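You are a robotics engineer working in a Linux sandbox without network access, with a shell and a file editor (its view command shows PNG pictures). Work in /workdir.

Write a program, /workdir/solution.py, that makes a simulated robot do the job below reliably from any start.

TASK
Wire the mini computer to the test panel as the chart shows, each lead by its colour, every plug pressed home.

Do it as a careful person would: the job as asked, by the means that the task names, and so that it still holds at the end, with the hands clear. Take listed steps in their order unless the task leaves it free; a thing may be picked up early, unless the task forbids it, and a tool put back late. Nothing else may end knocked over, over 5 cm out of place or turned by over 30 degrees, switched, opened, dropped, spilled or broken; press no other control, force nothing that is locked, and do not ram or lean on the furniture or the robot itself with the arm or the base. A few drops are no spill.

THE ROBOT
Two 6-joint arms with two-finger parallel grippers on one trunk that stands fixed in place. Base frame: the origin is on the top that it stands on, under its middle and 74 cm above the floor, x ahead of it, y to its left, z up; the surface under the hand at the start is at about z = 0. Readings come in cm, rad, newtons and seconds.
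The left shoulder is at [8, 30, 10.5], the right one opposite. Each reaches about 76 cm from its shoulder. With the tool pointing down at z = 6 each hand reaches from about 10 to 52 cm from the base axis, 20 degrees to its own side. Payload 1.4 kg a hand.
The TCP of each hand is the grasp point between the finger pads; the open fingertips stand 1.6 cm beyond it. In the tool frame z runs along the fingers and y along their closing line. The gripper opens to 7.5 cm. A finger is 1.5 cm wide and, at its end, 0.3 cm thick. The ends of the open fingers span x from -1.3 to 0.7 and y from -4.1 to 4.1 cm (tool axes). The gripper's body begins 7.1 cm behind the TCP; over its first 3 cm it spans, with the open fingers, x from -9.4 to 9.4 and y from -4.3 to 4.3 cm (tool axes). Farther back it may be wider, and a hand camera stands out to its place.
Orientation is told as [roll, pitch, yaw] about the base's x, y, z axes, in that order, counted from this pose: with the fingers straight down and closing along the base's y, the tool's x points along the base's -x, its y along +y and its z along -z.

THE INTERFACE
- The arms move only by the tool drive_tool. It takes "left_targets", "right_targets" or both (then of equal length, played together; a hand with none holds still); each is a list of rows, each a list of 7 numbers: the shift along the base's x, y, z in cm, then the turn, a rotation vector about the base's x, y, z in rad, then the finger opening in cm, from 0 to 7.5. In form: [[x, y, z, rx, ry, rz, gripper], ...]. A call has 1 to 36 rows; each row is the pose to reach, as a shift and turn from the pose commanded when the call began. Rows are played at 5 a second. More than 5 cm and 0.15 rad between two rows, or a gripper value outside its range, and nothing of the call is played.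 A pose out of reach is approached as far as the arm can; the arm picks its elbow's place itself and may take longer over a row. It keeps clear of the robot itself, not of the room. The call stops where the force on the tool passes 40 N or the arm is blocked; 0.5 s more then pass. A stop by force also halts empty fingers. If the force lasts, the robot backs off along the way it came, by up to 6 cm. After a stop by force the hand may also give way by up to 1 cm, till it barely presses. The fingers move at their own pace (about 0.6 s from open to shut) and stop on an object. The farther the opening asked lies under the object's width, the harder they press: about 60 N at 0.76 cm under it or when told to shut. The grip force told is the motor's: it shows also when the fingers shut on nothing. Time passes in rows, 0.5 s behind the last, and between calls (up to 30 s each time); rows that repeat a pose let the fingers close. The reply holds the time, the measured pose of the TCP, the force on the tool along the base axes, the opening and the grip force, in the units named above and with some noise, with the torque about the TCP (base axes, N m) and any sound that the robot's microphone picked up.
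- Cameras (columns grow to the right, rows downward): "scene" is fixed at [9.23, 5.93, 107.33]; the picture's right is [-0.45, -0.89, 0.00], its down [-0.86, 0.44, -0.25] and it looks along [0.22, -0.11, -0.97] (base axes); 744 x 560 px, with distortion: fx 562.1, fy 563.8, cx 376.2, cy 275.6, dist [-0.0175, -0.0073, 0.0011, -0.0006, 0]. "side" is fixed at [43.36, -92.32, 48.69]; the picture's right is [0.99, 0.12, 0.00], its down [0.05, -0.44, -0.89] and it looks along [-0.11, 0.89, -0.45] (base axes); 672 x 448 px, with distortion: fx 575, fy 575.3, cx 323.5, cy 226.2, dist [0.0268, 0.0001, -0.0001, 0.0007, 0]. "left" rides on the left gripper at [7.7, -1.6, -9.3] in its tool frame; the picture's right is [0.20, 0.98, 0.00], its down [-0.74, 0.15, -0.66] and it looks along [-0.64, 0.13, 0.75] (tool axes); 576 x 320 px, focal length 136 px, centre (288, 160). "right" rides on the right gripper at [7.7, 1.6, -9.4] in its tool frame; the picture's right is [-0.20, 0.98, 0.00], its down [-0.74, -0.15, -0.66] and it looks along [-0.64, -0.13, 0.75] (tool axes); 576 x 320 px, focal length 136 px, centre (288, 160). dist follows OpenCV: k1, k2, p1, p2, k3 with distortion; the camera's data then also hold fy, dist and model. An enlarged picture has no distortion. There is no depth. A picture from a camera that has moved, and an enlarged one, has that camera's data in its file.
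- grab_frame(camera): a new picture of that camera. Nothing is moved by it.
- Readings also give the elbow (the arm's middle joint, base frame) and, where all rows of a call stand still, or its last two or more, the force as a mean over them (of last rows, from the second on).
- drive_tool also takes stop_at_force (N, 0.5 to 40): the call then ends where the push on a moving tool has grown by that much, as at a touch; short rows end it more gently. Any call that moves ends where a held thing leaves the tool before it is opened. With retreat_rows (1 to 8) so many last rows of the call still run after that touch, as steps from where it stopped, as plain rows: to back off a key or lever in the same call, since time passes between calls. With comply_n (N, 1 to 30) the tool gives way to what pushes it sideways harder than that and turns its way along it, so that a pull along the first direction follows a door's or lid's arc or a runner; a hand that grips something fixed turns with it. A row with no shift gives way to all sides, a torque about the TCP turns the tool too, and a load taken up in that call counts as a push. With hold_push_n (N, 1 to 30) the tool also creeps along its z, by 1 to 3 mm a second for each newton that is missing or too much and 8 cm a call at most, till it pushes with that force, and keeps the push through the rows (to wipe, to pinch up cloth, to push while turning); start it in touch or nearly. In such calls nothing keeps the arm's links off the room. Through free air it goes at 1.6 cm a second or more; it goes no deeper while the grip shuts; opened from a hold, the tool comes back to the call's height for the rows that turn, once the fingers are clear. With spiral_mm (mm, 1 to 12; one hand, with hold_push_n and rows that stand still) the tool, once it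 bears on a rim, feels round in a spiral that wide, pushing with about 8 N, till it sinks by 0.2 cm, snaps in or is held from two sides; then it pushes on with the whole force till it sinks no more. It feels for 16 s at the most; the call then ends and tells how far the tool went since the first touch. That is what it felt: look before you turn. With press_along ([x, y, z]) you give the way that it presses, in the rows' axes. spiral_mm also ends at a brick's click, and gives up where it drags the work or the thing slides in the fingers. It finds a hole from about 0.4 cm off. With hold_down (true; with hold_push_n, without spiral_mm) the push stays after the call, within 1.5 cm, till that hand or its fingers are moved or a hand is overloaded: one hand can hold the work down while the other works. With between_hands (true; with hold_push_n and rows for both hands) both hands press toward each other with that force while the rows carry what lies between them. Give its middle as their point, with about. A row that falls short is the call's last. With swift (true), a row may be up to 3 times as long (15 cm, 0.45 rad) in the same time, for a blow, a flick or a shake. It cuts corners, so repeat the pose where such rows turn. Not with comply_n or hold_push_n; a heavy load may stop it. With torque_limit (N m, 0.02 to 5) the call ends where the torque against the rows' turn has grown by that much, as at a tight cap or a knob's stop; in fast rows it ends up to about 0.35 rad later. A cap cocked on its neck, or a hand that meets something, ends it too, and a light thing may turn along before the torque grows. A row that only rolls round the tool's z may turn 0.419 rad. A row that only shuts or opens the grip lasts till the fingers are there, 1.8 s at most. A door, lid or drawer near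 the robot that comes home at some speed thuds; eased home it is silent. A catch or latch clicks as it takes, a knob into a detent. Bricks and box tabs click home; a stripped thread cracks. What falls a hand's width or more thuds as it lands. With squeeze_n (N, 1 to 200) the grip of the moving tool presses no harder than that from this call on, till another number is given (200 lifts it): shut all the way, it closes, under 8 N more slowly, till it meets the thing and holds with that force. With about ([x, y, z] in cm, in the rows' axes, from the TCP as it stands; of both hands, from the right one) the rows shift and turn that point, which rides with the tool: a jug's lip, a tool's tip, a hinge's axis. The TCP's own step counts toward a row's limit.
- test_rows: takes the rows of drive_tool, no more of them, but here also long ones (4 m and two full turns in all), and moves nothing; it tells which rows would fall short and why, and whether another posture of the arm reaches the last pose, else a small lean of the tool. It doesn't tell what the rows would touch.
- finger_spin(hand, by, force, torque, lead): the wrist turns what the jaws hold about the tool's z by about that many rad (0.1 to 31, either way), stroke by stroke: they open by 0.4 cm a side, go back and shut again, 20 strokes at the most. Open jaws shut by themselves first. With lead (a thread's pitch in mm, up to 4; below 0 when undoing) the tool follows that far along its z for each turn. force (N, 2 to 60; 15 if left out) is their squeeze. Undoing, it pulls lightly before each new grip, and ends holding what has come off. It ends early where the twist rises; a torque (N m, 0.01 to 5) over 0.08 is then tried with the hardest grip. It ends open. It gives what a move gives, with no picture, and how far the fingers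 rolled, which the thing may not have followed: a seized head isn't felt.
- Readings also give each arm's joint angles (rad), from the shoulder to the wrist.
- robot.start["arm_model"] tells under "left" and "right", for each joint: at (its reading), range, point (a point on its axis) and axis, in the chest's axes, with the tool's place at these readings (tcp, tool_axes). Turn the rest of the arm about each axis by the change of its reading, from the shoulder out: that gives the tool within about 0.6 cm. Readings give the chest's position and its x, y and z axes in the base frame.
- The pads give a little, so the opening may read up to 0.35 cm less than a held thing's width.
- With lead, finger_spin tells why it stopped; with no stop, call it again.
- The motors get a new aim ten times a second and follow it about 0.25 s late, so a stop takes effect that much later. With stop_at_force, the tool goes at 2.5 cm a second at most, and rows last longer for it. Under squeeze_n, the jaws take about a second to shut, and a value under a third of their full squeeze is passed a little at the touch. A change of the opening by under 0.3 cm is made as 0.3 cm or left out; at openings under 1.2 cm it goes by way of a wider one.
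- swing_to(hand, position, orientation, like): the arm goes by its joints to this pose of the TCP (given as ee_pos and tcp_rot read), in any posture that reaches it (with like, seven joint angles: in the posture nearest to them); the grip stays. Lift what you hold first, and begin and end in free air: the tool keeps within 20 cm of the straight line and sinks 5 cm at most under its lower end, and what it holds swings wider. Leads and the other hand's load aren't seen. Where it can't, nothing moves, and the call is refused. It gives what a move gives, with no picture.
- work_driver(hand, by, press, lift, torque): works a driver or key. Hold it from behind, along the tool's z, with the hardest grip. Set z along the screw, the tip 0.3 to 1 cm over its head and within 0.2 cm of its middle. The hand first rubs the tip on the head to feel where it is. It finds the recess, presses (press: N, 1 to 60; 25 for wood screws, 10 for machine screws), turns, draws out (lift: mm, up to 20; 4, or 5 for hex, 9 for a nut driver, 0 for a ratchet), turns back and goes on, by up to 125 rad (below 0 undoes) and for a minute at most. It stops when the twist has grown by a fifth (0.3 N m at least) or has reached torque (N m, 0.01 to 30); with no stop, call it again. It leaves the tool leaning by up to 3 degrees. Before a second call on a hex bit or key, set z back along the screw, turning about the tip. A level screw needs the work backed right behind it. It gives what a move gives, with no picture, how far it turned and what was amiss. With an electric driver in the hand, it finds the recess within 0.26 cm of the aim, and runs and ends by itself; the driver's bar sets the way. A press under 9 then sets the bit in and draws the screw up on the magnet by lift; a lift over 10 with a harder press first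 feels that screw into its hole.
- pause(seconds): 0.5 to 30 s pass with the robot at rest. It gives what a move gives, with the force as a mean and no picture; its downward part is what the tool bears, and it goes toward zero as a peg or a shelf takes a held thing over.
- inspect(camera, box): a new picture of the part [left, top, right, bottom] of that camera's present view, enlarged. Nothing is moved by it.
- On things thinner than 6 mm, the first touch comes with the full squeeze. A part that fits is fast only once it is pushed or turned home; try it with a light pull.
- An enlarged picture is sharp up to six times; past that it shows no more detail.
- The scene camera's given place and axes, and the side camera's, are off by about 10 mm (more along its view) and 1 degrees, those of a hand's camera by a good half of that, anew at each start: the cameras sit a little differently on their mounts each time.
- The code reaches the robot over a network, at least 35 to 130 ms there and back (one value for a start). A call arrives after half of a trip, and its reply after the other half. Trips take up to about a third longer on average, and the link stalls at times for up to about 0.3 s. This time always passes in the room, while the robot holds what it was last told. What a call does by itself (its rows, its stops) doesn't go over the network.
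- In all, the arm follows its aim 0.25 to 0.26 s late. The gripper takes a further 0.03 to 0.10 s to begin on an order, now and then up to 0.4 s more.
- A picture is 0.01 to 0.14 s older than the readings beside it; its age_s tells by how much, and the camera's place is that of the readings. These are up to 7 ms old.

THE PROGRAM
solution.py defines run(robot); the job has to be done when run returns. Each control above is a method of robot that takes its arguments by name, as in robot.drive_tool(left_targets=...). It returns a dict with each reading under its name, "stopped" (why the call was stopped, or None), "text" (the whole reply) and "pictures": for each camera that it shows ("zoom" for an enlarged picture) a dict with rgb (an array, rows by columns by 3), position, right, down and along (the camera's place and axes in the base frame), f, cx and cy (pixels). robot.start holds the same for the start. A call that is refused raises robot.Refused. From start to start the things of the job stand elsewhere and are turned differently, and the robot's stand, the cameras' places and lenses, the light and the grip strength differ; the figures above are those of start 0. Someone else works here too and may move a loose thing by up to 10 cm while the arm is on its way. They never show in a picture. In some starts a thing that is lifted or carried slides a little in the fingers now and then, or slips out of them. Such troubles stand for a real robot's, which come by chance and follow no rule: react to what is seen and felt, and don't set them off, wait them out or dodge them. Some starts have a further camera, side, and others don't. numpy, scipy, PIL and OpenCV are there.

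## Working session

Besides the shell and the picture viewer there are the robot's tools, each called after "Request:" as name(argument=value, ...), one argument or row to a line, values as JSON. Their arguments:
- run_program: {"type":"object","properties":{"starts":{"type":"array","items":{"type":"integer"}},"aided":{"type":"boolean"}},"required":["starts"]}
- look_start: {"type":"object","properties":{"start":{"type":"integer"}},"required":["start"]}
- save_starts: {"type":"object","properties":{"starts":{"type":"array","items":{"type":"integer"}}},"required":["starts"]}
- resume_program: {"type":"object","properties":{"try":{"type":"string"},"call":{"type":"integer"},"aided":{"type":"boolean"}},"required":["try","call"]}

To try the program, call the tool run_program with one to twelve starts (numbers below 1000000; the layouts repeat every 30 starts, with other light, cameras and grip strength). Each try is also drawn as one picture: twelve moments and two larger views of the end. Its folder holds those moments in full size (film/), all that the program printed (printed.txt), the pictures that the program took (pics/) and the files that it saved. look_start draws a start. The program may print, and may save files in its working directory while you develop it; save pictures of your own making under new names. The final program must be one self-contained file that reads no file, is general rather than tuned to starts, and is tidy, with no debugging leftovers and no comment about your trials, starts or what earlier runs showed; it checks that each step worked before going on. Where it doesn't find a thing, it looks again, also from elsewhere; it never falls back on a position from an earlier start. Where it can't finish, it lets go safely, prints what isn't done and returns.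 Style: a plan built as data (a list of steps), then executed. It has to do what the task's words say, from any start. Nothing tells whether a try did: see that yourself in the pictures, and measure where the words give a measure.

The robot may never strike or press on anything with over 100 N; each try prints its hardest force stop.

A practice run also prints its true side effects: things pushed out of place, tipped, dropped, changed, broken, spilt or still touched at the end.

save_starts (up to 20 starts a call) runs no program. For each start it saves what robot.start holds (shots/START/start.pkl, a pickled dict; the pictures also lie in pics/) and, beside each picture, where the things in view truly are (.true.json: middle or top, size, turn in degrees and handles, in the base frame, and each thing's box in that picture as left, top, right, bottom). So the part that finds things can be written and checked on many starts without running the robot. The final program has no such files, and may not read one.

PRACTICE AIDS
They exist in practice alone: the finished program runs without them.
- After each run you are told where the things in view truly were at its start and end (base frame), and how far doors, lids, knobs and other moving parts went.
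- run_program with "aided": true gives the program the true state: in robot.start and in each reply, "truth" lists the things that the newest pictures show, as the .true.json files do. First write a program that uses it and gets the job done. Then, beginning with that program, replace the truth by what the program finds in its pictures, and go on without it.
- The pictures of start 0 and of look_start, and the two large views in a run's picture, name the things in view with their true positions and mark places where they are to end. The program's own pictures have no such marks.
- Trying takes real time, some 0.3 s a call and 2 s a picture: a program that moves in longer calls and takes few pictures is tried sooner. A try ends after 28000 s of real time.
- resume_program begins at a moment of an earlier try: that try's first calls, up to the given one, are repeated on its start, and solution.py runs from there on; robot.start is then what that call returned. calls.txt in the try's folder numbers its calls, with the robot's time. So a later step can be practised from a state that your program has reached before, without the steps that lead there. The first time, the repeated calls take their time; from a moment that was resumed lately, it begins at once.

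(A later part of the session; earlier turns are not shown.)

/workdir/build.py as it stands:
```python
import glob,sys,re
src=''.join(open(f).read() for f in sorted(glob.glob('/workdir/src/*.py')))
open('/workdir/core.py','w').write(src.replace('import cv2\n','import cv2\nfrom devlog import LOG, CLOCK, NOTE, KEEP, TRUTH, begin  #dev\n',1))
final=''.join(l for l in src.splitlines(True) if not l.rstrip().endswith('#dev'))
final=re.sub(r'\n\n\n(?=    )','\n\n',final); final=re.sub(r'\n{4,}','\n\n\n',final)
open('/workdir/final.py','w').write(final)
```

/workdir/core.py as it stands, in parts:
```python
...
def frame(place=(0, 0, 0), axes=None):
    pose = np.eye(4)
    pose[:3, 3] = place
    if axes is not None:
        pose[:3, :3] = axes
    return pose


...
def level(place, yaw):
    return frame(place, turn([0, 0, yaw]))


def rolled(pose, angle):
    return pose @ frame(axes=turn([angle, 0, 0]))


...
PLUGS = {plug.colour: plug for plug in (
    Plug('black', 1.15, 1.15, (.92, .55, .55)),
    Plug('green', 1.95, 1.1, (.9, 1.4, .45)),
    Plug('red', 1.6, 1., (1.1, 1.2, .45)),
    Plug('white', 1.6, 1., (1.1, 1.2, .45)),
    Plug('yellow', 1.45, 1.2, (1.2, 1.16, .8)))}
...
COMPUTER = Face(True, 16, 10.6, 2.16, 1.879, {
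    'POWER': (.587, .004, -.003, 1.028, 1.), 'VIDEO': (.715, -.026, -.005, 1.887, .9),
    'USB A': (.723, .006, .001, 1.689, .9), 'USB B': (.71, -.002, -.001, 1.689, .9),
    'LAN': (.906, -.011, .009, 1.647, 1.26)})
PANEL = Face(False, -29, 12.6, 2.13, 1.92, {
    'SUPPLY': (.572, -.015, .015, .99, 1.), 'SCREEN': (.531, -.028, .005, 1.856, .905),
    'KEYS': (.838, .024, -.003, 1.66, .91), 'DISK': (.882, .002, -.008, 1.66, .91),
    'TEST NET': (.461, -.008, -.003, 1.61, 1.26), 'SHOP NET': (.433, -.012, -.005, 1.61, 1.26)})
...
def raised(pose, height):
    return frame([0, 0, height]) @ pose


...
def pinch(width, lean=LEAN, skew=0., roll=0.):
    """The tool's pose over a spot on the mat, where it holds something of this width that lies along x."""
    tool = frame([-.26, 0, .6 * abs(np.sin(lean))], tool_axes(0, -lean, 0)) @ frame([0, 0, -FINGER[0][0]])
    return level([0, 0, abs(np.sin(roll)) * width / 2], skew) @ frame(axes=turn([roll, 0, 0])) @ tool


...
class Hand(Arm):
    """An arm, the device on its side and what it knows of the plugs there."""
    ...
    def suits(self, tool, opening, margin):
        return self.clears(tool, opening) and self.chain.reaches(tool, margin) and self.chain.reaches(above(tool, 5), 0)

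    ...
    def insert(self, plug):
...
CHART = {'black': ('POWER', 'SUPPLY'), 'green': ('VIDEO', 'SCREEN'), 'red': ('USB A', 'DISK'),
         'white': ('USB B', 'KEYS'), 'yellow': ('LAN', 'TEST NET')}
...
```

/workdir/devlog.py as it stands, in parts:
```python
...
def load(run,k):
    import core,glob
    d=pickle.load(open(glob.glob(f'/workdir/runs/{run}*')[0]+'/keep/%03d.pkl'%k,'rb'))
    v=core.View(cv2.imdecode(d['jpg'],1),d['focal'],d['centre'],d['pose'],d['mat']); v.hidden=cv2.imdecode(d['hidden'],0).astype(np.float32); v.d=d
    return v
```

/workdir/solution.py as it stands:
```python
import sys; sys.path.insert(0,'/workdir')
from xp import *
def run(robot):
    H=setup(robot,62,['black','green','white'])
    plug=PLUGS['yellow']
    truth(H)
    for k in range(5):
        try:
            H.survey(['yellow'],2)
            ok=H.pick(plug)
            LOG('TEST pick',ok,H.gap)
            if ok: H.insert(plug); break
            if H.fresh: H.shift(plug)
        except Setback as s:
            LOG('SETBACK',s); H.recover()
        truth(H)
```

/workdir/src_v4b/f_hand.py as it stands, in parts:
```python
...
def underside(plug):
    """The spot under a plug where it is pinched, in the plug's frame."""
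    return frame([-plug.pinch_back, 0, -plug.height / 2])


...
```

```bash
cd /workdir; sed -n 268,308p src/f_hand.py; cat src/c_plug.py; cat xp.py
```

```text
            if high > .3: LOG('HIGH', high)  #dev
            if plug.glossy and not by_cord and .3 < high < .75:
                spot = raised(spot, high)
            elif high < .75:
                return spot
        raise Setback('the fingers do not get down beside the lead')

    def seize(self, plug, spot, by_cord, grasp, others):
        """Closes the fingers on a plug or its cord, by this grasp or a similar one of the others; gives the true spot."""
        width = CORD if by_cord else plug.width
        lay, top = self.lying.pop(plug.colour)
        beside = top.read(plug.room(top), apply(spot, [[0, side * (width / 2 + 1.3), 0] for side in (-1, 1)])).min()
        self.misses.append((plug.colour, spot[:3, 3]))
        self.patience[plug.colour] -= 1
        self.fresh, self.opening = False, opening_for(width, grasp)
        self.go(above(spot @ grasp, 9), above(spot @ grasp, 4.5))
        spot = self.sight(plug, spot, by_cord, 3., 4.)
        grasp = self.choose(spot, width, [other for other in others if np.linalg.norm(difference(other, grasp)[3:]) < .65], .07)
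        if grasp is None:
            raise Setback('the lead is out of reach there')
        self.opening = opening_for(width, grasp)
        if beside > .9 and abs(grasp[2, 1]) < .1 and self.clears(spot @ grasp, self.opening + 1):
            self.opening += 1
        LOG('grasp', tool_angles(grasp[:3, :3]), beside, self.opening - width)  #dev
        spot = self.set_down(plug, spot, by_cord, grasp)
        self.grip(0.)
        if by_cord and self.gap < .16:
            self.let_go(width)
            self.ease(raised(spot @ grasp, -.7), learn=0)
            self.grip(0.)
        LOG('grip', self.gap - width, (inverse(spot @ grasp) @ self.pose)[:3, 3])  #dev
        least = .09 if by_cord else plug.height - .2
        most = np.hypot(width, plug.height) if self.on_edge and not by_cord else width + .14 + width * abs(grasp[2, 1]) / 2
        if not least < self.gap < most:
            self.let_go(width)
            raise Setback('the fingers did not close on the lead alone')
        if not by_cord:
            lay = spot @ inverse(plug.underside)
        self.misses = [miss for miss in self.misses if miss[0] != plug.colour]
        self.load = plug, inverse(level([*lay[:2, 3], plug.height / 2], heading(lay))) @ self.pose
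        return spot


# ---------------------------------------------------------------- the plugs

BODY_LENGTH, BOOT_LENGTH, CORD = 3.1, 1.1, .54
MIDDLE = np.array([-BODY_LENGTH / 2, 0, 0])


def disc(x, radius):
    angles = np.arange(32) * np.pi / 16
    return np.c_[np.full(32, x), radius * np.cos(angles), radius * np.sin(angles)]


class Plug:
    """A plug's shape. Its frame lies in the front of the body, x towards the tip and z up."""

    def __init__(self, colour, width, height, tip):
        self.colour, self.width, self.height, self.tip_length = colour, width, height, tip[0]
        self.glossy = colour == 'black'         # its sides mirror the mat, so its outline tells little of its distance
        self.underside = frame([-1.95, 0, -height / 2])     # the spot under it where it is pinched
        self.on_side = Plug(colour, height, width, (tip[0], tip[2], tip[1])) if width > height else None
        signs = np.array([[i, j, k] for i in (-1, 1) for j in (-1, 1) for k in (-1, 1)], float)
        corner = unit(np.array([c for c in np.ndindex(5, 5, 5) if max(c) == 4 and sum(c) % 2 == 0], float))
        rounded = np.array([BODY_LENGTH, width, height]) / 2 + min(.25, .18 * width) * (corner - 1)
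        body = (rounded * signs[:, None]).reshape(-1, 3)
        metal = np.r_[disc(0, tip[1] / 2), disc(tip[0], tip[1] / 2)] if width == height else (signs + [1, 0, 0]) * tip / 2
        rear = -BODY_LENGTH - BOOT_LENGTH
        self.parts = [body - [BODY_LENGTH / 2, 0, 0], metal, np.r_[disc(-BODY_LENGTH, .42), disc(rear, CORD / 2)],
                      np.r_[disc(rear, CORD / 2), disc(rear - 1.5, CORD / 2)]]

    def likeness(self, view):
        """How much each pixel looks like this lead."""
        red, green, blue = view.shades()
        grey = np.clip(np.minimum.reduce([(red - blue - .06) / .26, (1 - red + blue) / .25,
                                          (.25 - green + (red + blue) / 2) / .15]), 0, 1)
        if self.colour == 'white':
            pale = grey * np.clip((red + .75) / .3, 0, 1)
            wide = np.clip((cv2.blur(pale, (int(.45 * view.focal),) * 2) - .3) / .25, 0, 1)
            own = pale * np.maximum((red - .15 * wide) / .45, .75 * (1 - wide))
        else:
            own = {'black': np.minimum(grey, (-blue - .35) / .4),
                   'red': (red - green - .3) / .8,
                   'green': np.minimum((green - (red + blue) / 2 - .1) / .5, (green - red + .25) / .35),
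                   'yellow': np.minimum(((red + green) / 2 - blue - .6) / .8, (1 - red + green) / .3)}[self.colour]
        return np.clip(own, 0, 1)

    def outline(self, view, pose, step):
        behind = inverse(pose)[0, 3] < 0
        columns = outline(view, self.parts, pose, step, [[2, 3] if behind else [1, 2], [0], [0, 3], []])
        return [column[columns[0] < 3] for column in columns]

    def fit(self, view, guess, prior, reaches):
        """The plug's pose in the camera, from its edges, and the share of the body's outline that agrees."""
        red, _, blue = view.shades()
        own, off_mat = self.likeness(view), np.clip((red - blue) / .35, 0, 1)
        if self.glossy:
            own = (own + np.clip((-blue - .3) / .7, 0, 1)) / 2
        middle = frame(MIDDLE)
        pose, share = guess, 0.
        for reach in reaches:
            part, points, pixels, normals = self.outline(view, pose, 3)
            seen, found = pixels.copy(), np.zeros(len(pixels), bool)
            for like, chosen in ((own, part != 1), (off_mat, part == 1)):
                seen[chosen], found[chosen] = find_edges(view, like, pixels[chosen], normals[chosen], reach)
            if found.sum() < 10:
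                return guess, 0.

            def moved(x):
                return guess @ middle @ twist(x) @ inverse(middle)

            x, misfit, _ = solve(lambda x: ((view.project(apply(moved(x), points[found])) - seen[found])
                                            * normals[found]).sum(1) / .7, prior)
            pose = moved(x)
            share = ((np.abs(misfit) < 1.2) & (part[found] != 1)).sum() / max((part != 1).sum(), 1)
        return pose, share

    def note(self, view, pose, share):  #dev
        NOTE('plug %s %.2f' % (self.colour, share), view, self.outline(view, pose, 3)[2])  #dev

    def match(self, top, own, place, yaws, heights, reach=2.2):
        """The best match in an overhead view, of a plug lying near this place: score and pose."""
        cell = (top.pose[2, 3] - self.height / 2) / top.focal
        half = int(6.5 / cell)
        spot = np.round(top.project(apply(inverse(top.pose), [*place, self.height / 2]))).astype(int)
        blank = View(np.zeros((2 * half + 1, 2 * half + 1, 3)), top.focal, top.centre - spot + half, top.pose)
        slack = int(reach / cell)
        size = (2 * (half + slack) + 1,) * 2
        signed = np.pad((2 * own - 1) * (top.hidden < .5), 1).astype(np.float32)
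        window = cv2.getRectSubPix(signed, size, tuple(spot + 1.))
        best = (-1., None)
        for z in heights:
            scale = (top.pose[2, 3] - z) / (top.pose[2, 3] - self.height / 2)
            centre = top.pose[:3, 3] + scale * (np.array([*place, self.height / 2]) - top.pose[:3, 3])
            for yaw in yaws:
                pose = level(centre, yaw) @ frame(-MIDDLE)
                masks = np.zeros((4, *blank.hidden.shape), np.uint8)
                for mask, points in zip(masks, self.parts):
                    corners = hull(blank, apply(inverse(top.pose) @ pose, points))[1]
                    corners -= .5 * unit(corners - corners.mean(0))
                    cv2.fillConvexPoly(mask, np.round(corners * 8).astype(np.int32), 1, shift=3)
                solid = masks[0] | masks[2]
                away = cv2.distanceTransform(1 - solid, cv2.DIST_L2, 3) * cell
                free = cv2.distanceTransform(1 - (masks[1] | masks[3]), cv2.DIST_L2, 3) * cell
                rim = (away > 0) & (away < .5) & (free > .15)
                tail = masks[3] > solid
                kernel = .45 * solid / solid.sum() + .05 * tail / max(tail.sum(), 1) - .5 * rim / rim.sum()
                _, score, _, at = cv2.minMaxLoc(cv2.matchTemplate(window, kernel.astype(np.float32), cv2.TM_CCORR))
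                if score > best[0]:
                    shift = (np.array(at) - slack) * [1, -1] * cell * scale
                    best = score, frame([*shift, 0]) @ pose
        return best

    def either_way(self, examine):
        """How sure the better finding is, of the plug lying flat or on its side, and its pose as if it lay flat."""
        sure, pose = examine(self)
        if sure < .75 and self.on_side:
            other, turned = examine(self.on_side)
            if .9 * other > sure:
                return .9 * other, turned @ frame([0, 0, (self.height - self.width) / 2])
        return sure, pose

    def search(self, view, top):
        """Plugs of this colour in a view and its overhead picture: how sure each is, and its pose."""
        cell = (top.pose[2, 3] - self.height / 2) / top.focal
        own = self.likeness(top) * (top.hidden < .5)
        blobs = cv2.GaussianBlur(own, (0, 0), .45 / cell) - cv2.GaussianBlur(own, (0, 0), 1.6 / cell)
        mat, ring = np.maximum(top.bare(), .3 * top.hidden), disc(0, 3.2)[:, ::-1]

        def examine(shape):
            score, pose = shape.match(top, own, place, np.arange(24) * np.pi / 12, [shape.height / 2])
            if score < .45:
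                return 0., pose
            score, pose = shape.match(top, own, place, heading(pose) + np.array([-.12, 0, .12]), [shape.height / 2])
            share = shape.fit(view, inverse(view.pose) @ pose, [1, 1, 1, .03, .03, .1], (4, 3, 2))[1]
            return score * min(1, share / .85), pose

        for _ in range(8):
            _, strength, _, pixel = cv2.minMaxLoc(blobs)
            if strength < .2:
                return
            cv2.circle(blobs, pixel, int(3 / cell), 0, -1)
            place = top.pose[:2, 3] + (pixel - top.centre) * [cell, -cell]
            if top.read(mat, ring + [*place, 0]).mean() > .25:
                yield self.either_way(examine)

    def lowest(self, pose):
        return apply(pose, np.concatenate(self.parts[:2]))[:, 2].min()

    def tilted(self, view, pose, roll, pitch):
        """The pose of a plug that is seen at the same place and rests on the same ground, but rolled and nose down."""
        turned = pose @ frame(MIDDLE, turn([0, pitch, 0]) @ turn([roll, 0, 0])) @ frame(-MIDDLE)
        sight = view.pose[:3, 3] - apply(pose, MIDDLE)
        return frame(sight * (self.lowest(pose) - self.lowest(turned)) / sight[2]) @ turned

    def refind(self, view, spot, reach):
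        """From a close view: how sure it is that the plug lies within reach of the spot, and its pose."""
        guess, yaws = spot @ inverse(self.underside), heading(spot) + np.arange(-3, 4) * .1
        middle, eye = apply(guess, MIDDLE), view.pose[:3, 3]
        place = (middle + (middle - eye) * (middle[2] - self.height / 2) / (eye[2] - middle[2]))[:2]
        top = view.overhead(place - 7 - reach, place + 7 + reach, self.height / 2, .08)

        def settle(guess, loose):
            pose, share = self.fit(view, inverse(view.pose) @ guess, [1, 1, *loose, .1], (8, 6, 4, 3, 2, 2))
            return share, view.pose @ pose

        share, free, firm = 0., [1, .05, .05], [.005, .003, .003]
        if not self.glossy:
            score, guess = self.match(top, self.likeness(top), place, yaws, self.height / 2 + np.arange(-.4, .9, .4), reach)
            share, pose = settle(guess, free)
        if share < .76:             # a poorer fit is no guide to height and tilt
            ground = self.lowest(spot @ inverse(self.underside))
            score, guess = self.match(top, self.likeness(top), place, yaws, [ground + self.height / 2], reach)
            share, pose = settle(guess, firm)
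        if share < .6:              # its cord may hold it up askew
            askew, tilted = max((settle(self.tilted(view, guess, roll, pitch), firm if self.glossy else [.3, .1, .05])
                                 for roll in (0, .4, -.4, .75, -.75) for pitch in (0, .15, .3, .45)), key=lambda fit: fit[0])
            if askew > max(share + .15, .45 if self.glossy else .6):
                share, pose = askew, tilted
        self.note(view, inverse(view.pose) @ pose, share)  #dev
        self.raw = pose, share, score  #dev
        return max(score * min(1, share / .7), share - .35), pose

    def trace(self, top, pose):
        """Spots on the mat under this plug's cord, a centimetre apart from the boot on, each heading for the plug."""
        own = cv2.GaussianBlur(np.where(top.hidden < .5, self.likeness(top), np.float32(.1)), (0, 0), 1.5)
        spot = level([*apply(pose, [-BODY_LENGTH - BOOT_LENGTH, 0, 0])[:2], 0], heading(pose))
        ahead, bends, spots, lost = np.arange(.5, 2.1, .25)[:, None] * [-1, 0, 0], np.arange(-6, 7) * .08, [], 0
        while len(spots) < 32 and lost < 4:
            options = [spot @ level([0, 0, 0], bend) for bend in bends]
            scores = top.read(own, np.array([apply(option, ahead + [0, 0, CORD / 2]) for option in options])).mean(1)
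            spot = options[np.argmax(scores - .2 * bends ** 2)] @ frame([-1, 0, 0])
            spots.append(spot)
            lost = lost + 1 if scores.max() < .15 else 0
        return spots[:len(spots) - lost]

    def lies_over(self, other, top, pose):
        """Whether this lead lies across the cord of the other plug, which has this pose in an overhead picture."""
        steps = [[x, 0, CORD / 2] for x in np.arange(0, 1, .2)]
        points = np.reshape([apply(spot, steps) for spot in [pose] + other.trace(top, pose)[:16]], (-1, 3))
        return (top.read(self.likeness(top) - other.likeness(top) - top.hidden, points) > .5).any()

    def refind_cord(self, view, spot, reach):
        """From a close view: how sure it is that the cord runs past within reach of the spot, and the spot under it."""
        own = np.where(view.hidden < .5, self.likeness(view), np.float32(.3))
        strip = np.array([[x, y, CORD / 2] for y in (-.15, 0, .15, -.5, .5) for x in np.linspace(-1.3, 1.3, 9)])
        options = [spot @ level([0, y, 0], yaw) for y in np.arange(-reach, reach, .04) for yaw in np.arange(-6, 7) * .07]
        points = np.array([apply(option, strip) for option in options])
        values, on_mat = view.read(own, points), view.read(view.bare(), points[:, 27:]).mean(1)
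        scores = (values[:, :27].mean(1) - .5 * values[:, 27:].mean(1)) * np.minimum(3 * on_mat, 1)
        best = options[scores.argmax()]
        NOTE('cord %.2f' % scores.max(), view, view.project(apply(inverse(view.pose) @ best, strip)))  #dev
        return scores.max(), best

    def room(self, top):
        """For each pixel of an overhead picture, how far it is to anything on the mat but this lead."""
        square = np.ones((3, 3), np.uint8)
        own = cv2.dilate(cv2.erode(self.likeness(top), square), square, iterations=3)
        busy = cv2.morphologyEx(np.uint8((top.bare() < .5) & (own < .4) & (top.hidden < .5)), cv2.MORPH_OPEN, square)
        return cv2.distanceTransform(1 - busy, cv2.DIST_L2, 3) * np.float32(top.pose[2, 3] / top.focal)


PLUGS = {plug.colour: plug for plug in (
    Plug('black', 1.15, 1.15, (.92, .55, .55)),
    Plug('green', 1.95, 1.1, (.9, 1.4, .45)),
    Plug('red', 1.6, 1., (1.1, 1.2, .45)),
    Plug('white', 1.6, 1., (1.1, 1.2, .45)),
    Plug('yellow', 1.45, 1.2, (1.2, 1.16, .8)))}
import sys,pickle; sys.path.insert(0,'/workdir')
from core import *
class Proxy:
    def __init__(s,robot,n):
        s.r=robot; st=pickle.load(open(f'/workdir/shots/{n}/start.pkl','rb'))
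        s.start0=st; s.start=st
    def __getattr__(s,k): return getattr(s.r,k)
def setup(robot,n,seated,name='right'):
    begin()
    P=Proxy(robot,n)
    hands=[Hand(P,nm,face,{c:s[e] for c,s in CHART.items()}) for e,(nm,face) in enumerate([('left',COMPUTER),('right',PANEL)])]
    hands[0].other,hands[1].other=hands[::-1]
    r=robot.pause(seconds=.5)
    for h in hands: h.take(r); h.aim=h.pose; h.adrift=True
    H=hands[name=='right']
    H.go(raised(H.pose,.1))
    H.calibrate(); H.find_device()
    H.other.device=frame([0,-H.side*45,0])@H.device
    if name=='right': H.other.seated=set(CHART)
    H.seated=set(seated)
    return H
def truth(H,colour='yellow'):
    r=H.robot.grab_frame(camera='scene')
    for t in r.get('truth') or []:
        if t['name']==colour+' lead plug' and t['centre'][1]*H.side>0: LOG('TRUTH',t)
def snap(H,words,zoom=4.):
    v=H.look(apply(H.pose,[0,0,1]),zoom); NOTE(words,v,[])
def watch(robot,hands,colours=('yellow',),camera='scene'):
    last=[None]
    def tr():
        r=robot.grab_frame(camera=camera)
        s=' '.join('%s%s y%d t%s'%(t['name'][0],t['centre'],t['yaw'],t.get('tilt')) for t in r.get('truth') or [] if t['name'].endswith('lead plug') and t['name'].split()[0] in colours)
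        if s!=last[0]: LOG('TRUTH',s)
        last[0]=s
    for H in hands:
        def play(*a,_p=H.play,**k):
            out=_p(*a,**k); tr(); return out
        H.play=play
    return tr
def roll_path(H,base,hold,way):
    j,m=H.chain.posture(base@hold); out=[]
    if m>.1 or not H.chain.reaches(base@hold,.05): return out
    for r in np.arange(0,1.55,.1):
        tool=base@frame(axes=turn([way*r,0,0]))@hold
        j,m=H.chain.backward(tool,j)
        if m>.3 or np.linalg.norm((apply(tool,[0,0,-12])-H.chain.points[0])[:2])<15.5: break
        out.append(j)
    return out
def roll_test(H,way,height=9,final=.5):
    plug,hold=H.load
    here=H.pose@inverse(hold)
    bases=[level([H.device[0,3]-b,here[1,3]+dy,height],H.side*h) for b in (7,9,11) for dy in (0,-4,4,-8,8) for h in (-.4,0,.4,.8,1.2)]
    base=max(bases,key=lambda b: len(roll_path(H,b,hold,way))-.1*np.linalg.norm((b-here)[:2,3]))
    js=roll_path(H,base,hold,way)
    LOG('TEST',way,len(js),base[:3,3],heading(base))
    H.withdraw(); H.go(base@hold)
    H.play(js+js[-1:]*3); snap(H,'far',2.)
    k=int(final*10)
    H.play(js[k:][::-1])
    tool=frame([0,0,.6+.9-height])@base@frame(axes=turn([way*final,0,0]))@hold
    j,m=H.chain.backward(tool,js[k]); LOG('TEST down',m)
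    H.play([j,j],2.); H.let_go(1.6)
    j,m=H.chain.backward(above(tool,5),j); H.play([j]); H.rise(); snap(H,'after',3.)
def roll_series(H,ways):
    plug=PLUGS['yellow']
    for way in ways:
        try:
            H.survey(['yellow'],1)
            spot=H.locate(plug)[0]@plug.underside
            grasps=[pinch(plug.width,l,s) for l in (.46,.3,.1) for s in (0,.15,-.15)]
            g=H.choose(spot,plug.width,grasps)
            if g is None: H.shift(plug); continue
            spot=H.seize(plug,spot,False,g,grasps)
            LOG('TEST gap',H.gap,'FLAT' if H.gap>1.25 else 'SIDE')
            if way: roll_test(H,way)
        except Setback as s:
            LOG('SETBACK',s); H.recover()
        truth(H)
```

```bash
cd /workdir; cat src/a_geometry.py src/b_view.py; cat sm.py seg.sh nt.sh; nproc
```

```text
"""Wires the mini computer to the test panel, guided by the two hand cameras.

Lengths are in cm and angles in rad; a pose is a 4 x 4 matrix. The arms' readings are too rough for a
socket, so a plug, its socket and the fingers are always measured against each other in one camera.
"""
import collections
import contextlib
import itertools

import cv2
import numpy as np
from scipy.spatial.transform import Rotation


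# ---------------------------------------------------------------- geometry

def turn(vector):
    return Rotation.from_rotvec(vector).as_matrix()


def frame(place=(0, 0, 0), axes=None):
    pose = np.eye(4)
    pose[:3, 3] = place
    if axes is not None:
        pose[:3, :3] = axes
    return pose


def inverse(pose):
    return frame(-pose[:3, :3].T @ pose[:3, 3], pose[:3, :3].T)


def apply(pose, points):
    return np.asarray(points) @ pose[:3, :3].T + pose[:3, 3]


def twist(six):
    return frame(six[:3], turn(six[3:6]))


def untwist(pose):
    return np.r_[pose[:3, 3], Rotation.from_matrix(pose[:3, :3]).as_rotvec()]


def difference(goal, pose):
    """Shift and turn, in the outer axes, that take pose to goal."""
    return np.r_[goal[:3, 3] - pose[:3, 3], Rotation.from_matrix(goal[:3, :3] @ pose[:3, :3].T).as_rotvec()]


def unit(vectors):
    return vectors / np.maximum(np.linalg.norm(vectors, axis=-1, keepdims=True), 1e-9)


def squared_up(columns):
    u, _, v = np.linalg.svd(np.array(columns, float).T)
    return u @ v


def level(place, yaw):
    return frame(place, turn([0, 0, yaw]))


def rolled(pose, angle):
    return pose @ frame(axes=turn([angle, 0, 0]))


def heading(pose):
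    return np.arctan2(pose[1, 0], pose[0, 0])


def tool_axes(roll, pitch, yaw):
    return Rotation.from_euler('xyz', [roll, pitch, yaw]).as_matrix() @ np.diag([-1., 1, -1])


def tool_angles(axes):
    return Rotation.from_matrix(axes @ np.diag([-1., 1, -1])).as_euler('xyz')


def camera_pose(picture):
    return frame(picture['position'], squared_up([picture['right'], picture['down'], picture['along']]))


def solve(residual, prior, rounds=6):
    """Robust least squares round zero; prior holds each unknown's expected size."""
    prior = np.asarray(prior, float)
    x = np.zeros(len(prior))
    for i in range(rounds):
        r = residual(x)
        slope = np.stack([(residual(x + step) - r) / 1e-4 for step in np.eye(len(x)) * 1e-4], 1)
        weight = 1 / (1 + (r / (6 if i < 2 else 2)) ** 2)
        normal = slope.T @ (slope * weight[:, None]) + np.diag(prior ** -2)
        x = x - np.linalg.solve(normal, slope.T @ (weight * r) + x / prior ** 2)
    return x, residual(x), np.linalg.inv(normal)


def peak(before, top, after):
    """Where a parabola through three neighbours has its top, from the middle one."""
    return np.clip(.5 * (before - after) / (before - 2 * top + after - 1e-9), -1, 1)


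# ---------------------------------------------------------------- pictures and silhouettes

class View:
    """A picture, its camera's pose and the pixels that the fingers hide."""

    def __init__(self, rgb, focal, centre, pose, mat=None):
        self.rgb = np.asarray(rgb, np.float32)
        self.focal, self.centre, self.pose, self.mat = focal, np.asarray(centre, float), pose, mat
        self.height, self.width = self.rgb.shape[:2]
        self.hidden = np.zeros((self.height, self.width), np.float32)
        self.matrix = np.array([[focal, 0, centre[0]], [0, focal, centre[1]], [0, 0, 1]])

    def project(self, points):
        return self.focal * points[..., :2] / np.maximum(points[..., 2:], .1) + self.centre

    def clear(self, pixels):
        within = ((pixels > 3) & (pixels < [self.width - 4, self.height - 4])).all(1)
        return within & (sample(self.hidden, pixels[None])[0] < .5)

    def read(self, image, points):
        """The values that an image like this view has at these points of the base frame."""
        pixels = self.project(apply(inverse(self.pose), points))
        return sample(image, pixels.reshape(-1, pixels.shape[-2], 2)).reshape(pixels.shape[:-1])

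    def shades(self):
        """The logarithms of red, green and blue against the mat's, with the light's tint here taken out."""
        red, green, blue = np.log((cv2.GaussianBlur(self.rgb, (0, 0), .8) + 3) / self.mat).astype(np.float32).transpose(2, 0, 1)
        tints = (red - blue)[::3, ::3][self.hidden[::3, ::3] < .5]
        tint = np.clip(np.percentile(np.r_[tints, 0], 30), -.1, .15) / 2
        return red - tint, green, blue + tint

    def bare(self):
        """Which pixels show the mat."""
        red, green, blue = self.shades()
        return np.float32((red - blue < .25) & (green - (red + blue) / 2 < .25) & (blue > -.8))

    def warp(self, homography, size):
        flags = cv2.INTER_LINEAR | cv2.WARP_INVERSE_MAP
        return (cv2.warpPerspective(self.rgb, homography, size, flags=flags, borderMode=cv2.BORDER_REPLICATE),
                cv2.warpPerspective(self.hidden, homography, size, flags=flags, borderValue=1))

    def overhead(self, low, high, z, cell):
        """The same sight as a camera at this place would have that looks straight down on x, y = low..high."""
        place = self.pose[:3, 3]
        axes = np.diag([1., -1, -1])
        size = np.ceil((np.array(high) - low) / cell).astype(int)
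        top = View(np.zeros((size[1], size[0], 3)), (place[2] - z) / cell,
                   [(place[0] - low[0]) / cell, (high[1] - place[1]) / cell], frame(place, axes), self.mat)
        homography = self.matrix @ self.pose[:3, :3].T @ axes @ np.linalg.inv(top.matrix)
        top.rgb, top.hidden = self.warp(homography, tuple(size))
        columns, rows = np.meshgrid(np.arange(size[0]), np.arange(size[1]))
        top.hidden[homography[2, 0] * columns + homography[2, 1] * rows + homography[2, 2] <= 0] = 1
        return top

    def hide(self, parts, margin):
        mask = np.zeros((self.height, self.width), np.uint8)
        for points in parts:
            cv2.fillConvexPoly(mask, np.round(hull(self, points)[1]).astype(np.int32), 1)
        self.hidden = np.maximum(self.hidden, cv2.dilate(mask, np.ones((2 * margin + 1,) * 2, np.uint8)))


def sample(image, pixels):
    pixels = np.asarray(pixels, np.float32)
    return cv2.remap(image, pixels[..., 0], pixels[..., 1], cv2.INTER_LINEAR, borderMode=cv2.BORDER_REPLICATE)


def hull(view, points):
    pixels = view.project(points)
    corners = cv2.convexHull(pixels.astype(np.float32), returnPoints=False, clockwise=False)[:, 0]
    return corners, pixels[corners]


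def inside(polygon, pixels, margin):
    along = unit(np.roll(polygon, -1, 0) - polygon)
    offset = pixels[:, None] - polygon[None]
    return (offset[..., 0] * along[:, 1] - offset[..., 1] * along[:, 0]).max(1) < margin


def outline(view, parts, pose, step, covers=None):
    """Visible points along the silhouette of convex parts: part, point on it, pixel, outward normal."""
    hulls = [hull(view, apply(pose, points)) for points in parts]
    found = []
    for i, (corners, polygon) in enumerate(hulls):
        edges = np.roll(polygon, -1, 0) - polygon
        lengths = np.linalg.norm(edges, axis=1)
        run = np.r_[0, np.cumsum(lengths)]
        stations = np.arange(min(step, run[-1]) / 2, min(run[-1], 6000), step)
        edge = np.searchsorted(run, stations, side='right') - 1
        share = (stations - run[edge]) / lengths[edge]
        pixels = polygon[edge] + edges[edge] * share[:, None]
        normals = unit(edges[edge]) @ np.array([[0, -1], [1, 0]])
        first, second = corners[edge], np.roll(corners, -1)[edge]
        depth = apply(pose, parts[i])[:, 2]
        share = (share * depth[first] / (share * depth[first] + (1 - share) * depth[second]))[:, None]
        points = parts[i][first] * (1 - share) + parts[i][second] * share
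        seen = view.clear(pixels)
        for j, (_, other) in enumerate(hulls):
            if j != i and (covers is None or j in covers[i]):
                seen &= ~inside(other, pixels + normals * 2.1, .9)
        found.append((np.full(seen.sum(), i), points[seen], pixels[seen], normals[seen]))
    return [np.concatenate(column) for column in zip(*found)]


def find_edges(view, like, pixels, normals, reach):
    """Moves each pixel along its normal to the edge where the likeness falls off; tells which found one."""
    if not len(pixels):
        return pixels, np.zeros(0, bool)
    steps = np.arange(-reach - 4, reach + 4.1, .5)
    beside = np.array([-1.5, 0, 1.5])[:, None] * (normals[:, ::-1] * [1, -1])[:, None, None]
    grid = (pixels[:, None, None] + steps[:, None, None] * normals[:, None, None] + beside).reshape(len(pixels), -1, 2)
    colour = sample(view.rgb, grid).reshape(len(pixels), -1, 3, 3).mean(2)
    colour /= 2 * np.sqrt(colour.mean((1, 2), keepdims=True) + 3)
    own = sample(like, grid).reshape(len(pixels), -1, 3).mean(2)
    slope = np.linalg.norm(colour[:, 10:-6] + colour[:, 9:-7] - colour[:, 6:-10] - colour[:, 7:-9], axis=2)
    fall = (own[:, :-16] + own[:, 2:-14] + own[:, 4:-12] - own[:, 16:] - own[:, 14:-2] - own[:, 12:-4]) / 3
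    steps, i = steps[8:-8], np.arange(len(pixels))
    rough = (np.sqrt(slope) * np.clip(fall, 0, None) * np.exp(-.5 * (steps / reach) ** 2)).argmax(1)
    j = (slope * (np.abs(np.arange(len(steps)) - rough[:, None]) <= 3)).argmax(1)
    found = (j > 0) & (j < len(steps) - 1) & (fall[i, j] > .2) & (slope[i, j] > .5)
    j = np.clip(j, 1, len(steps) - 2)
    offset = steps[j] + .5 * peak(slope[i, j - 1], slope[i, j], slope[i, j + 1])
    return pixels + normals * offset[:, None], found


def contrast(like, pixels, normals, span):
    if not len(pixels):
        return np.zeros(0)
    return (sample(like, (pixels - normals * span)[None]) - sample(like, (pixels + normals * span)[None]))[0]


# ---------------------------------------------------------------- the fingers

# Sections through a finger in tool axes: z, front x, back x, inner y, outer y.
FINGER = [(1.6, -.61, .6, -.01, .29), (-1.06, -2.94, .59, .07, .77), (-3.7, -5.29, .61, .26, 1.86),
          (-5.3, -8., .65, .25, 2.5)]
PALM = np.array([[x, y, z] for x in (-9.4, 1.) for y in (-6.5, 6.5) for z in (-5.2, -9.)])
HEEL = np.array([.6, 0, 1.6])


def finger_parts(gap):
    parts = []
    for side in (1, -1):
        sections = [np.array([[front, inner, z], [back, inner, z], [back, outer, z], [front, (inner + outer) / 2, z]])
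                    for z, front, back, inner, outer in FINGER]
        sections = [(points + [0, gap / 2, 0]) * [1, side, 1] for points in sections]
        parts += [np.r_[lower, upper] for lower, upper in zip(sections, sections[1:])]
    return parts


def mat_colour(view):
    pixels = cv2.GaussianBlur(view.rgb, (0, 0), .8)[::4, ::4].reshape(-1, 3) + 3
    blueness = (pixels[:, 2] - pixels[:, 0]) / pixels.sum(1)
    return np.median(pixels[blueness > np.percentile(blueness, 70)], 0)


def fit_fingers(shots, tool):
    """The tool's pose in its camera, from (view, finger gap) pairs over the mat, and the share of edges that agree."""
    likes = [np.clip(1.4 - 1.4 * cv2.GaussianBlur(view.rgb, (0, 0), .8)[..., 2] / view.mat[2], 0, 1)
             for view, _ in shots]

    def edges(pose, step):
        for (view, gap), like in zip(shots, likes):
            _, points, pixels, normals = outline(view, finger_parts(gap), pose, step)
            low = points[:, 2] > -3.6
            yield view, like, points[low], pixels[low], normals[low]

    rough = list(edges(tool, 12))
    offsets = [(x, y, z) for x in np.arange(-1.8, 1.9, .2) for y in np.arange(-1.8, 1.9, .2) for z in (-1.2, -.6, 0, .6, 1.2)]
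    x = np.zeros(6)
    x[:3] = max(offsets, key=lambda offset: sum(
        contrast(like, view.project(apply(tool, points) + offset), normals, view.focal / 80).mean()
        for view, like, points, _, normals in rough))
    for reach in (16, 10, 6, 4, 3, 2, 2):
        sights, total = [], 0
        for view, like, points, pixels, normals in edges(twist(x) @ tool, 6):
            seen, found = find_edges(view, like, pixels, normals, max(2, reach * view.focal / 800))
            sights.append((view, points[found], seen[found], normals[found]))
            total += len(found)
        x, misfit, _ = solve(lambda x: np.concatenate([
            ((view.project(apply(twist(x) @ tool, points)) - seen) * normals).sum(1)
            for view, points, seen, normals in sights]), [.6, .6, .6, .004, .004, .004])
    return twist(x) @ tool, (np.abs(misfit) < 1).sum() / max(total, 1)
import sys,re,glob
run=glob.glob('/workdir/runs/'+sys.argv[1]+'*')[0]
lo=float(sys.argv[2]) if len(sys.argv)>2 else 0; hi=float(sys.argv[3]) if len(sys.argv)>3 else 1e9
last='';t=0;col=None;out=[];note=0
for l in open(run+'/out.txt'):
    l=re.sub(r' +',' ',l.strip()); w=l.split()
    if not w: continue
    if w[0]=='play': t=float(w[4]); continue
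    if w[0]=='note': note=w[1]; continue
    s=None
    if w[0]=='STEP':
        m=re.search(r'(black|green|red|white|yellow)',l)
        if m: col=m[1]; s='\n%s %s %s%s:'%(int(t),w[1][0].upper(),col,{'plug':'','make':'(room)','press':'(reseat)'}[w[2]])+(lambda m:' %s%s%s'%m.groups() if m else '')(re.search(col+r' (\S+) (\(.*?\)) (\S+)',last))
    elif w[0]=='survey':
        last=l; m=re.search(str(col)+r' (\S+) (\(.*?\)) (\S+)',l); s='S%s'%w[1]+(' %s%s%s'%m.groups() if m else '')
        if out and out[-1].startswith('S') and out[-1][1].isdigit(): out.pop()
    elif w[0]=='SHIFT': s='SHIFT i%s r%.1f n%s'%(w[2],float(w[3]),note)
    elif w[0]=='grip': s='grip %s n%s'%(w[1],note)
    elif w[0]=='bed': n=re.findall(r'-?\d+\.?\d*',l); s='bed(%.0f %.0f)%.0f c%.1f%s'%(float(n[0]),float(n[1]),float(n[3]),float(n[4]),' ROLL'+n[5] if len(n)>5 and float(n[5]) else '') if n else 'bed none'
    elif w[0]=='SETBACK': s='!! '+l[8:60]+' n%s'%note
    elif w[0]=='STOP' and 'blocked;' not in l: s='STOP '+('unreach' if w[1]=='t:' else l[16:75])
    elif w[0]=='DONE': s='DONE'
    elif w[0] in('HIGH','felt','RESEAT','ONSIDE','FLAT'): s=l
    elif w[0]=='check' and (float(w[2])<.5 or abs(float(w[3]))>.16 or abs(float(w[4]))>4): s=l
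    if s and lo<=t<=hi: out.append(s)
print(' | '.join(out).replace('| \n','\n'))
#!/bin/bash
# seg.sh run t0 t1 : log lines between two robot times
awk -v a=$2 -v b=$3 '$1=="play"{t=$5} t>=a&&t<=b' runs/$1*/out.txt | grep -v "note.*survey\|^survey\|^  test" | sed -E 's/ +/ /g; s/ wall.*//; s/^ play (left|right)/p/; s/\[ /[/g; s/ \]/]/g' | cut -c1-${4:-140}
#!/bin/bash
# nt.sh run cols scale n1 n2 ...
r=$(ls -d /workdir/runs/$1*|head -1); c=$2; s=$3; shift 3; f=""
for n in "$@"; do f="$f $r/notes/$(printf %03d $n).jpg"; done
python3 /workdir/mont.py /workdir/v/a.png $c $s $f
2
```

```bash
cd /workdir; cp solution.py xp_roll.py; python3 build.py; cp final.py solution.py; grep -n "LOG\|NOTE\|KEEP\|devlog" solution.py | head; python3 -c "import solution"; wc -l solution.py
```

```text
1546 solution.py
```

Request:
run_program(
  starts=[100,101],
)

```text
start 100: the program ran to its end; ended at 893 s after 531 calls; force stops 1, the hardest at 40 N; side effects: none; picture: runs/044_start100/film.png
truly, at the start (base frame, cm): black test lead middle [20.4, 4.9, 0.3]; black lead plug middle [22.0, 37.2, 0.6], turned -3.0 degrees; black lead plug middle [18.9, -27.4, 0.6], turned 177.0 degrees; green test lead middle [26.5, 1.9, 0.3]; green lead plug middle [25.4, 34.3, 0.6], turned 2.0 degrees; green lead plug middle [27.6, -30.4, 0.6], turned -178.0 degrees; red test lead middle [16.4, 4.6, 0.2]; red lead plug middle [17.7, 36.9, 0.5], turned -4.0 degrees; red lead plug middle [11.5, -27.3, 0.5], turned 161.0 degrees; white test lead middle [31.9, 0.4, 0.2]; white lead plug middle [31.6, 32.9, 0.5], turned 1.0 degrees; white lead plug middle [32.3, -32.0, 0.5], turned -179.0 degrees; yellow test lead middle [14.9, -8.0, 0.3]; yellow lead plug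 middle [11.8, 24.1, 0.6], turned 4.0 degrees; yellow lead plug middle [17.0, -40.0, 0.6], turned -170.0 degrees; new mainboard middle [34.5, -56.5, 4.2], turned -90.0 degrees
truly, at the end (base frame, cm): black test lead middle [21.5, 5.7, 1.5]; black lead plug middle [33.9, 28.0, 4.5], turned -90.0 degrees; black lead plug middle [33.9, -15.0, 4.5], turned -90.0 degrees; green test lead middle [21.7, 2.4, 1.4]; green lead plug middle [33.9, 24.0, 4.5], turned -90.0 degrees; green lead plug middle [33.9, -19.0, 4.6], turned -90.0 degrees; red test lead middle [22.0, -3.6, 2.1]; red lead plug middle [34.0, 19.9, 4.5], turned -90.0 degrees; red lead plug middle [34.0, -27.0, 4.6], turned -90.0 degrees; white test lead middle [21.0, -1.2, 1.5]; white lead plug middle [34.0, 16.0, 4.6], turned -90.0 degrees; white lead plug middle [34.0, -23.0, 4.6], turned -90.0 degrees; yellow test lead middle [21.3, -9.2, 1.9]; yellow lead plug middle [34.0, 12.0, 4.6], turned -90.0 degrees; yellow lead plug middle [34.1, -31.0, 4.6], turned -90.0 degrees; thumb nut middle [20.2, -47.3, 1.6], turned 180.0 degrees
The right hand was to plug the white lead into KEYS, but: the plug does not go in
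All ten plugs are home.

start 101: the program ran to its end; ended at 790 s after 487 calls; force stops 1, the hardest at 40 N; side effects: none; picture: runs/044_start101/film.png
truly, at the start (base frame, cm): black test lead middle [15.1, -13.9, 0.3]; black lead plug middle [15.3, 18.5, 0.6], turned 0.0 degrees; black lead plug middle [15.0, -46.2, 0.6], turned 180.0 degrees; green test lead middle [30.1, -13.4, 0.3]; green lead plug middle [33.9, 18.8, 0.6], turned -6.0 degrees; green lead plug middle [27.5, -45.6, 0.6], turned 174.0 degrees; red test lead middle [11.7, -13.2, 0.2]; red lead plug middle [12.3, 19.3, 0.5], turned -1.0 degrees; red lead plug middle [11.1, -45.6, 0.5], turned 179.0 degrees; white test lead middle [37.6, -12.2, 0.2]; white lead plug middle [37.9, 20.2, 0.5], turned 0.0 degrees; white lead plug middle [37.5, -44.7, 0.5], turned 180.0 degrees; yellow test lead middle [31.7, -5.4, 0.3]; yellow lead plug middle [28.9, 26.5, 0.6], turned 3.0 degrees; yellow lead plug middle [34.1, -37.4, 0.6], turned -177.0 degrees; thumb nut middle [25.2, -52.3, 1.6], turned 180.0 degrees
truly, at the end (base frame, cm): black test lead middle [26.2, 1.6, 1.7]; black lead plug middle [38.9, 23.0, 4.6], turned -90.0 degrees; black lead plug middle [38.9, -20.0, 4.6], turned -90.0 degrees; green test lead middle [26.9, -4.8, 1.6]; green lead plug middle [38.9, 19.0, 4.5], turned -90.0 degrees; green lead plug middle [38.9, -24.0, 4.6], turned -90.0 degrees; red test lead middle [27.1, -8.8, 2.5]; red lead plug middle [39.0, 15.0, 4.6], turned -90.0 degrees; red lead plug middle [39.0, -32.0, 4.6], turned -90.0 degrees; white test lead middle [25.1, -8.4, 1.6]; white lead plug middle [39.0, 11.0, 4.6], turned -90.0 degrees; white lead plug middle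 [39.0, -28.0, 4.6], turned -90.0 degrees; yellow test lead middle [27.1, -12.0, 1.6]; yellow lead plug middle [39.1, 7.0, 4.6], turned -90.0 degrees; yellow lead plug middle [39.1, -36.0, 4.6], turned -90.0 degrees; thumb nut middle [25.2, -52.3, 1.6], turned 180.0 degrees
All ten plugs are home.
```

```bash
cd /workdir; cat > /tmp/t27.py <<'E'
import sys,pickle; sys.path.insert(0,'/workdir')
from core import *
class R: pass
r=R(); r.start=pickle.load(open('/workdir/shots/62/start.pkl','rb'))
plug=PLUGS['yellow']
for name,face,e,dy in (('right',PANEL,1,-28),('left',COMPUTER,0,15)):
  for dx in (36,42):
    H=Hand(r,name,face,{c:s[e] for c,s in CHART.items()})
    H.device=level([dx,dy,4.55],0)
    hold=plug.underside@pinch(plug.width); neck=frame([-2.9,0,0])@hold
    print(name,dx)
    for back in np.arange(6.5,19,3):
        row=[]
        for y in np.arange(12,45,4.):
            s=''
            for yaw in (.35,.6,.85,1.1,1.35,1.6):
                bed=level([dx-back,H.side*y,.6],H.side*yaw)
                ok=H.suits(frame([.7,0,0])@bed@hold,4.5,.25)
                pre=max([a for a in (0,.3,.4,.5,.6,.7,.8) if H.suits(raised(rolled(bed,-a*H.side)@neck,.25),2.5,.1)] or [0])
                s+=str(int(pre*10)) if ok else '.'
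            row.append(s)
        print('%4.1f'%back,' '.join(row))
E
python3 /tmp/t27.py; grep -n "test\|neck\|sweep\|TRUTH\|ONSIDE" runs/043*/out.txt | cut -c1-220 | head -50
```

```text
right 36
 6.5 687... 468... 0460.. .046.. ..043. ..0340 ..0046 ..0035 .00045
 9.5 570... 354... .04... ..03.. ...00. ....3. ....04 ....03 ....03
12.5 47.... 040... ..3... ...0.. ...... ...... ...... ...... .....0
15.5 40.... .3.... ..0... ...... ...... ...... ...... ...... ......
18.5 4..... ...... ...... ...... ...... ...... ...... ...... ......
right 42
 6.5 888... 8888.. 8788.. 76783. 65678. 866784 786678 556778 .05568
 9.5 888... 6780.. 4578.. 0457.. 00467. 003460 003468 543457 .05567
12.5 687... 468... 0460.. .046.. ..043. ..0340 ..0046 ..0035 560045
15.5 570... 354... .04... ..03.. ...00. ....3. ....04 ....03 ....03
18.5 47.... 040... ..3... ...0.. ...... ...... ...... ...... .....0
left 36
 6.5 687... 468... 0460.. .046.. ..044. ..0340 ..0046 ..0035 ....45
 9.5 570... 354... .04... ..03.. ...00. ....3. ....04 ....03 ....03
12.5 47.... 040... ..3... ...0.. ...... ...... ...... ...... .....0
15.5 40.... .3.... ..0... ...... ...... ...... ...... ...... ......
18.5 4..... ...... ...... ...... ...... ...... ...... ...... ......
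left 42
 6.5 888... 8888.. 8788.. 76783. 65678. 766784 466678 035778 ....88
 9.5 888... 6780.. 4578.. 0457.. 00468. 003460 003468 033457 ....67
12.5 687... 468... 0460.. .046.. ..044. ..0340 ..0046 ..0035 ....45
15.5 570... 354... .04... ..03.. ...00. ....3. ....04 ....03 ....03
18.5 47.... 040... ..3... ...0.. ...... ...... ...... ...... .....0
10:TRUTH {'name': 'yellow lead plug', 'centre': [26.0, -38.9, 0.7], 'size': [1.4, 1.2, 5.4], 'yaw': -175.0, 'tilt': 90, 'foot_top_z': [0.0, 1.4]}
29:ONSIDE
36:TRUTH {'name': 'yellow lead plug', 'centre': [30.5, -39.7, 1.0], 'size': [1.4, 1.2, 5.4], 'yaw': 144.0, 'tilt': 81, 'foot_top_z': [-0.2, 2.2]}
57:ONSIDE
64:TRUTH {'name': 'yellow lead plug', 'centre': [29.8, -38.0, 0.7], 'size': [1.4, 1.2, 5.4], 'yaw': -126.0, 'tilt': 90, 'foot_top_z': [0.0, 1.5]}
85:ONSIDE
92:TRUTH {'name': 'yellow lead plug', 'centre': [23.9, -41.3, 0.7], 'size': [1.4, 1.2, 5.4], 'yaw': 174.0, 'tilt': 90, 'foot_top_z': [0.0, 1.4]}
113:ONSIDE
120:TRUTH {'name': 'yellow lead plug', 'centre': [32.7, -43.0, 0.7], 'size': [1.4, 1.2, 5.4], 'yaw': -131.0, 'tilt': 90, 'foot_top_z': [0.0, 1.5]}
142:ONSIDE
147:neck 0.17
148:sweep 16 [ 36.57 -44.97   9.    -0.    -0.    -0.  ]
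158:TRUTH {'name': 'yellow lead plug', 'centre': [32.6, -36.6, 0.8], 'size': [1.4, 1.2, 5.4], 'yaw': -117.0, 'tilt': 84, 'foot_top_z': [-0.1, 1.7]}
```

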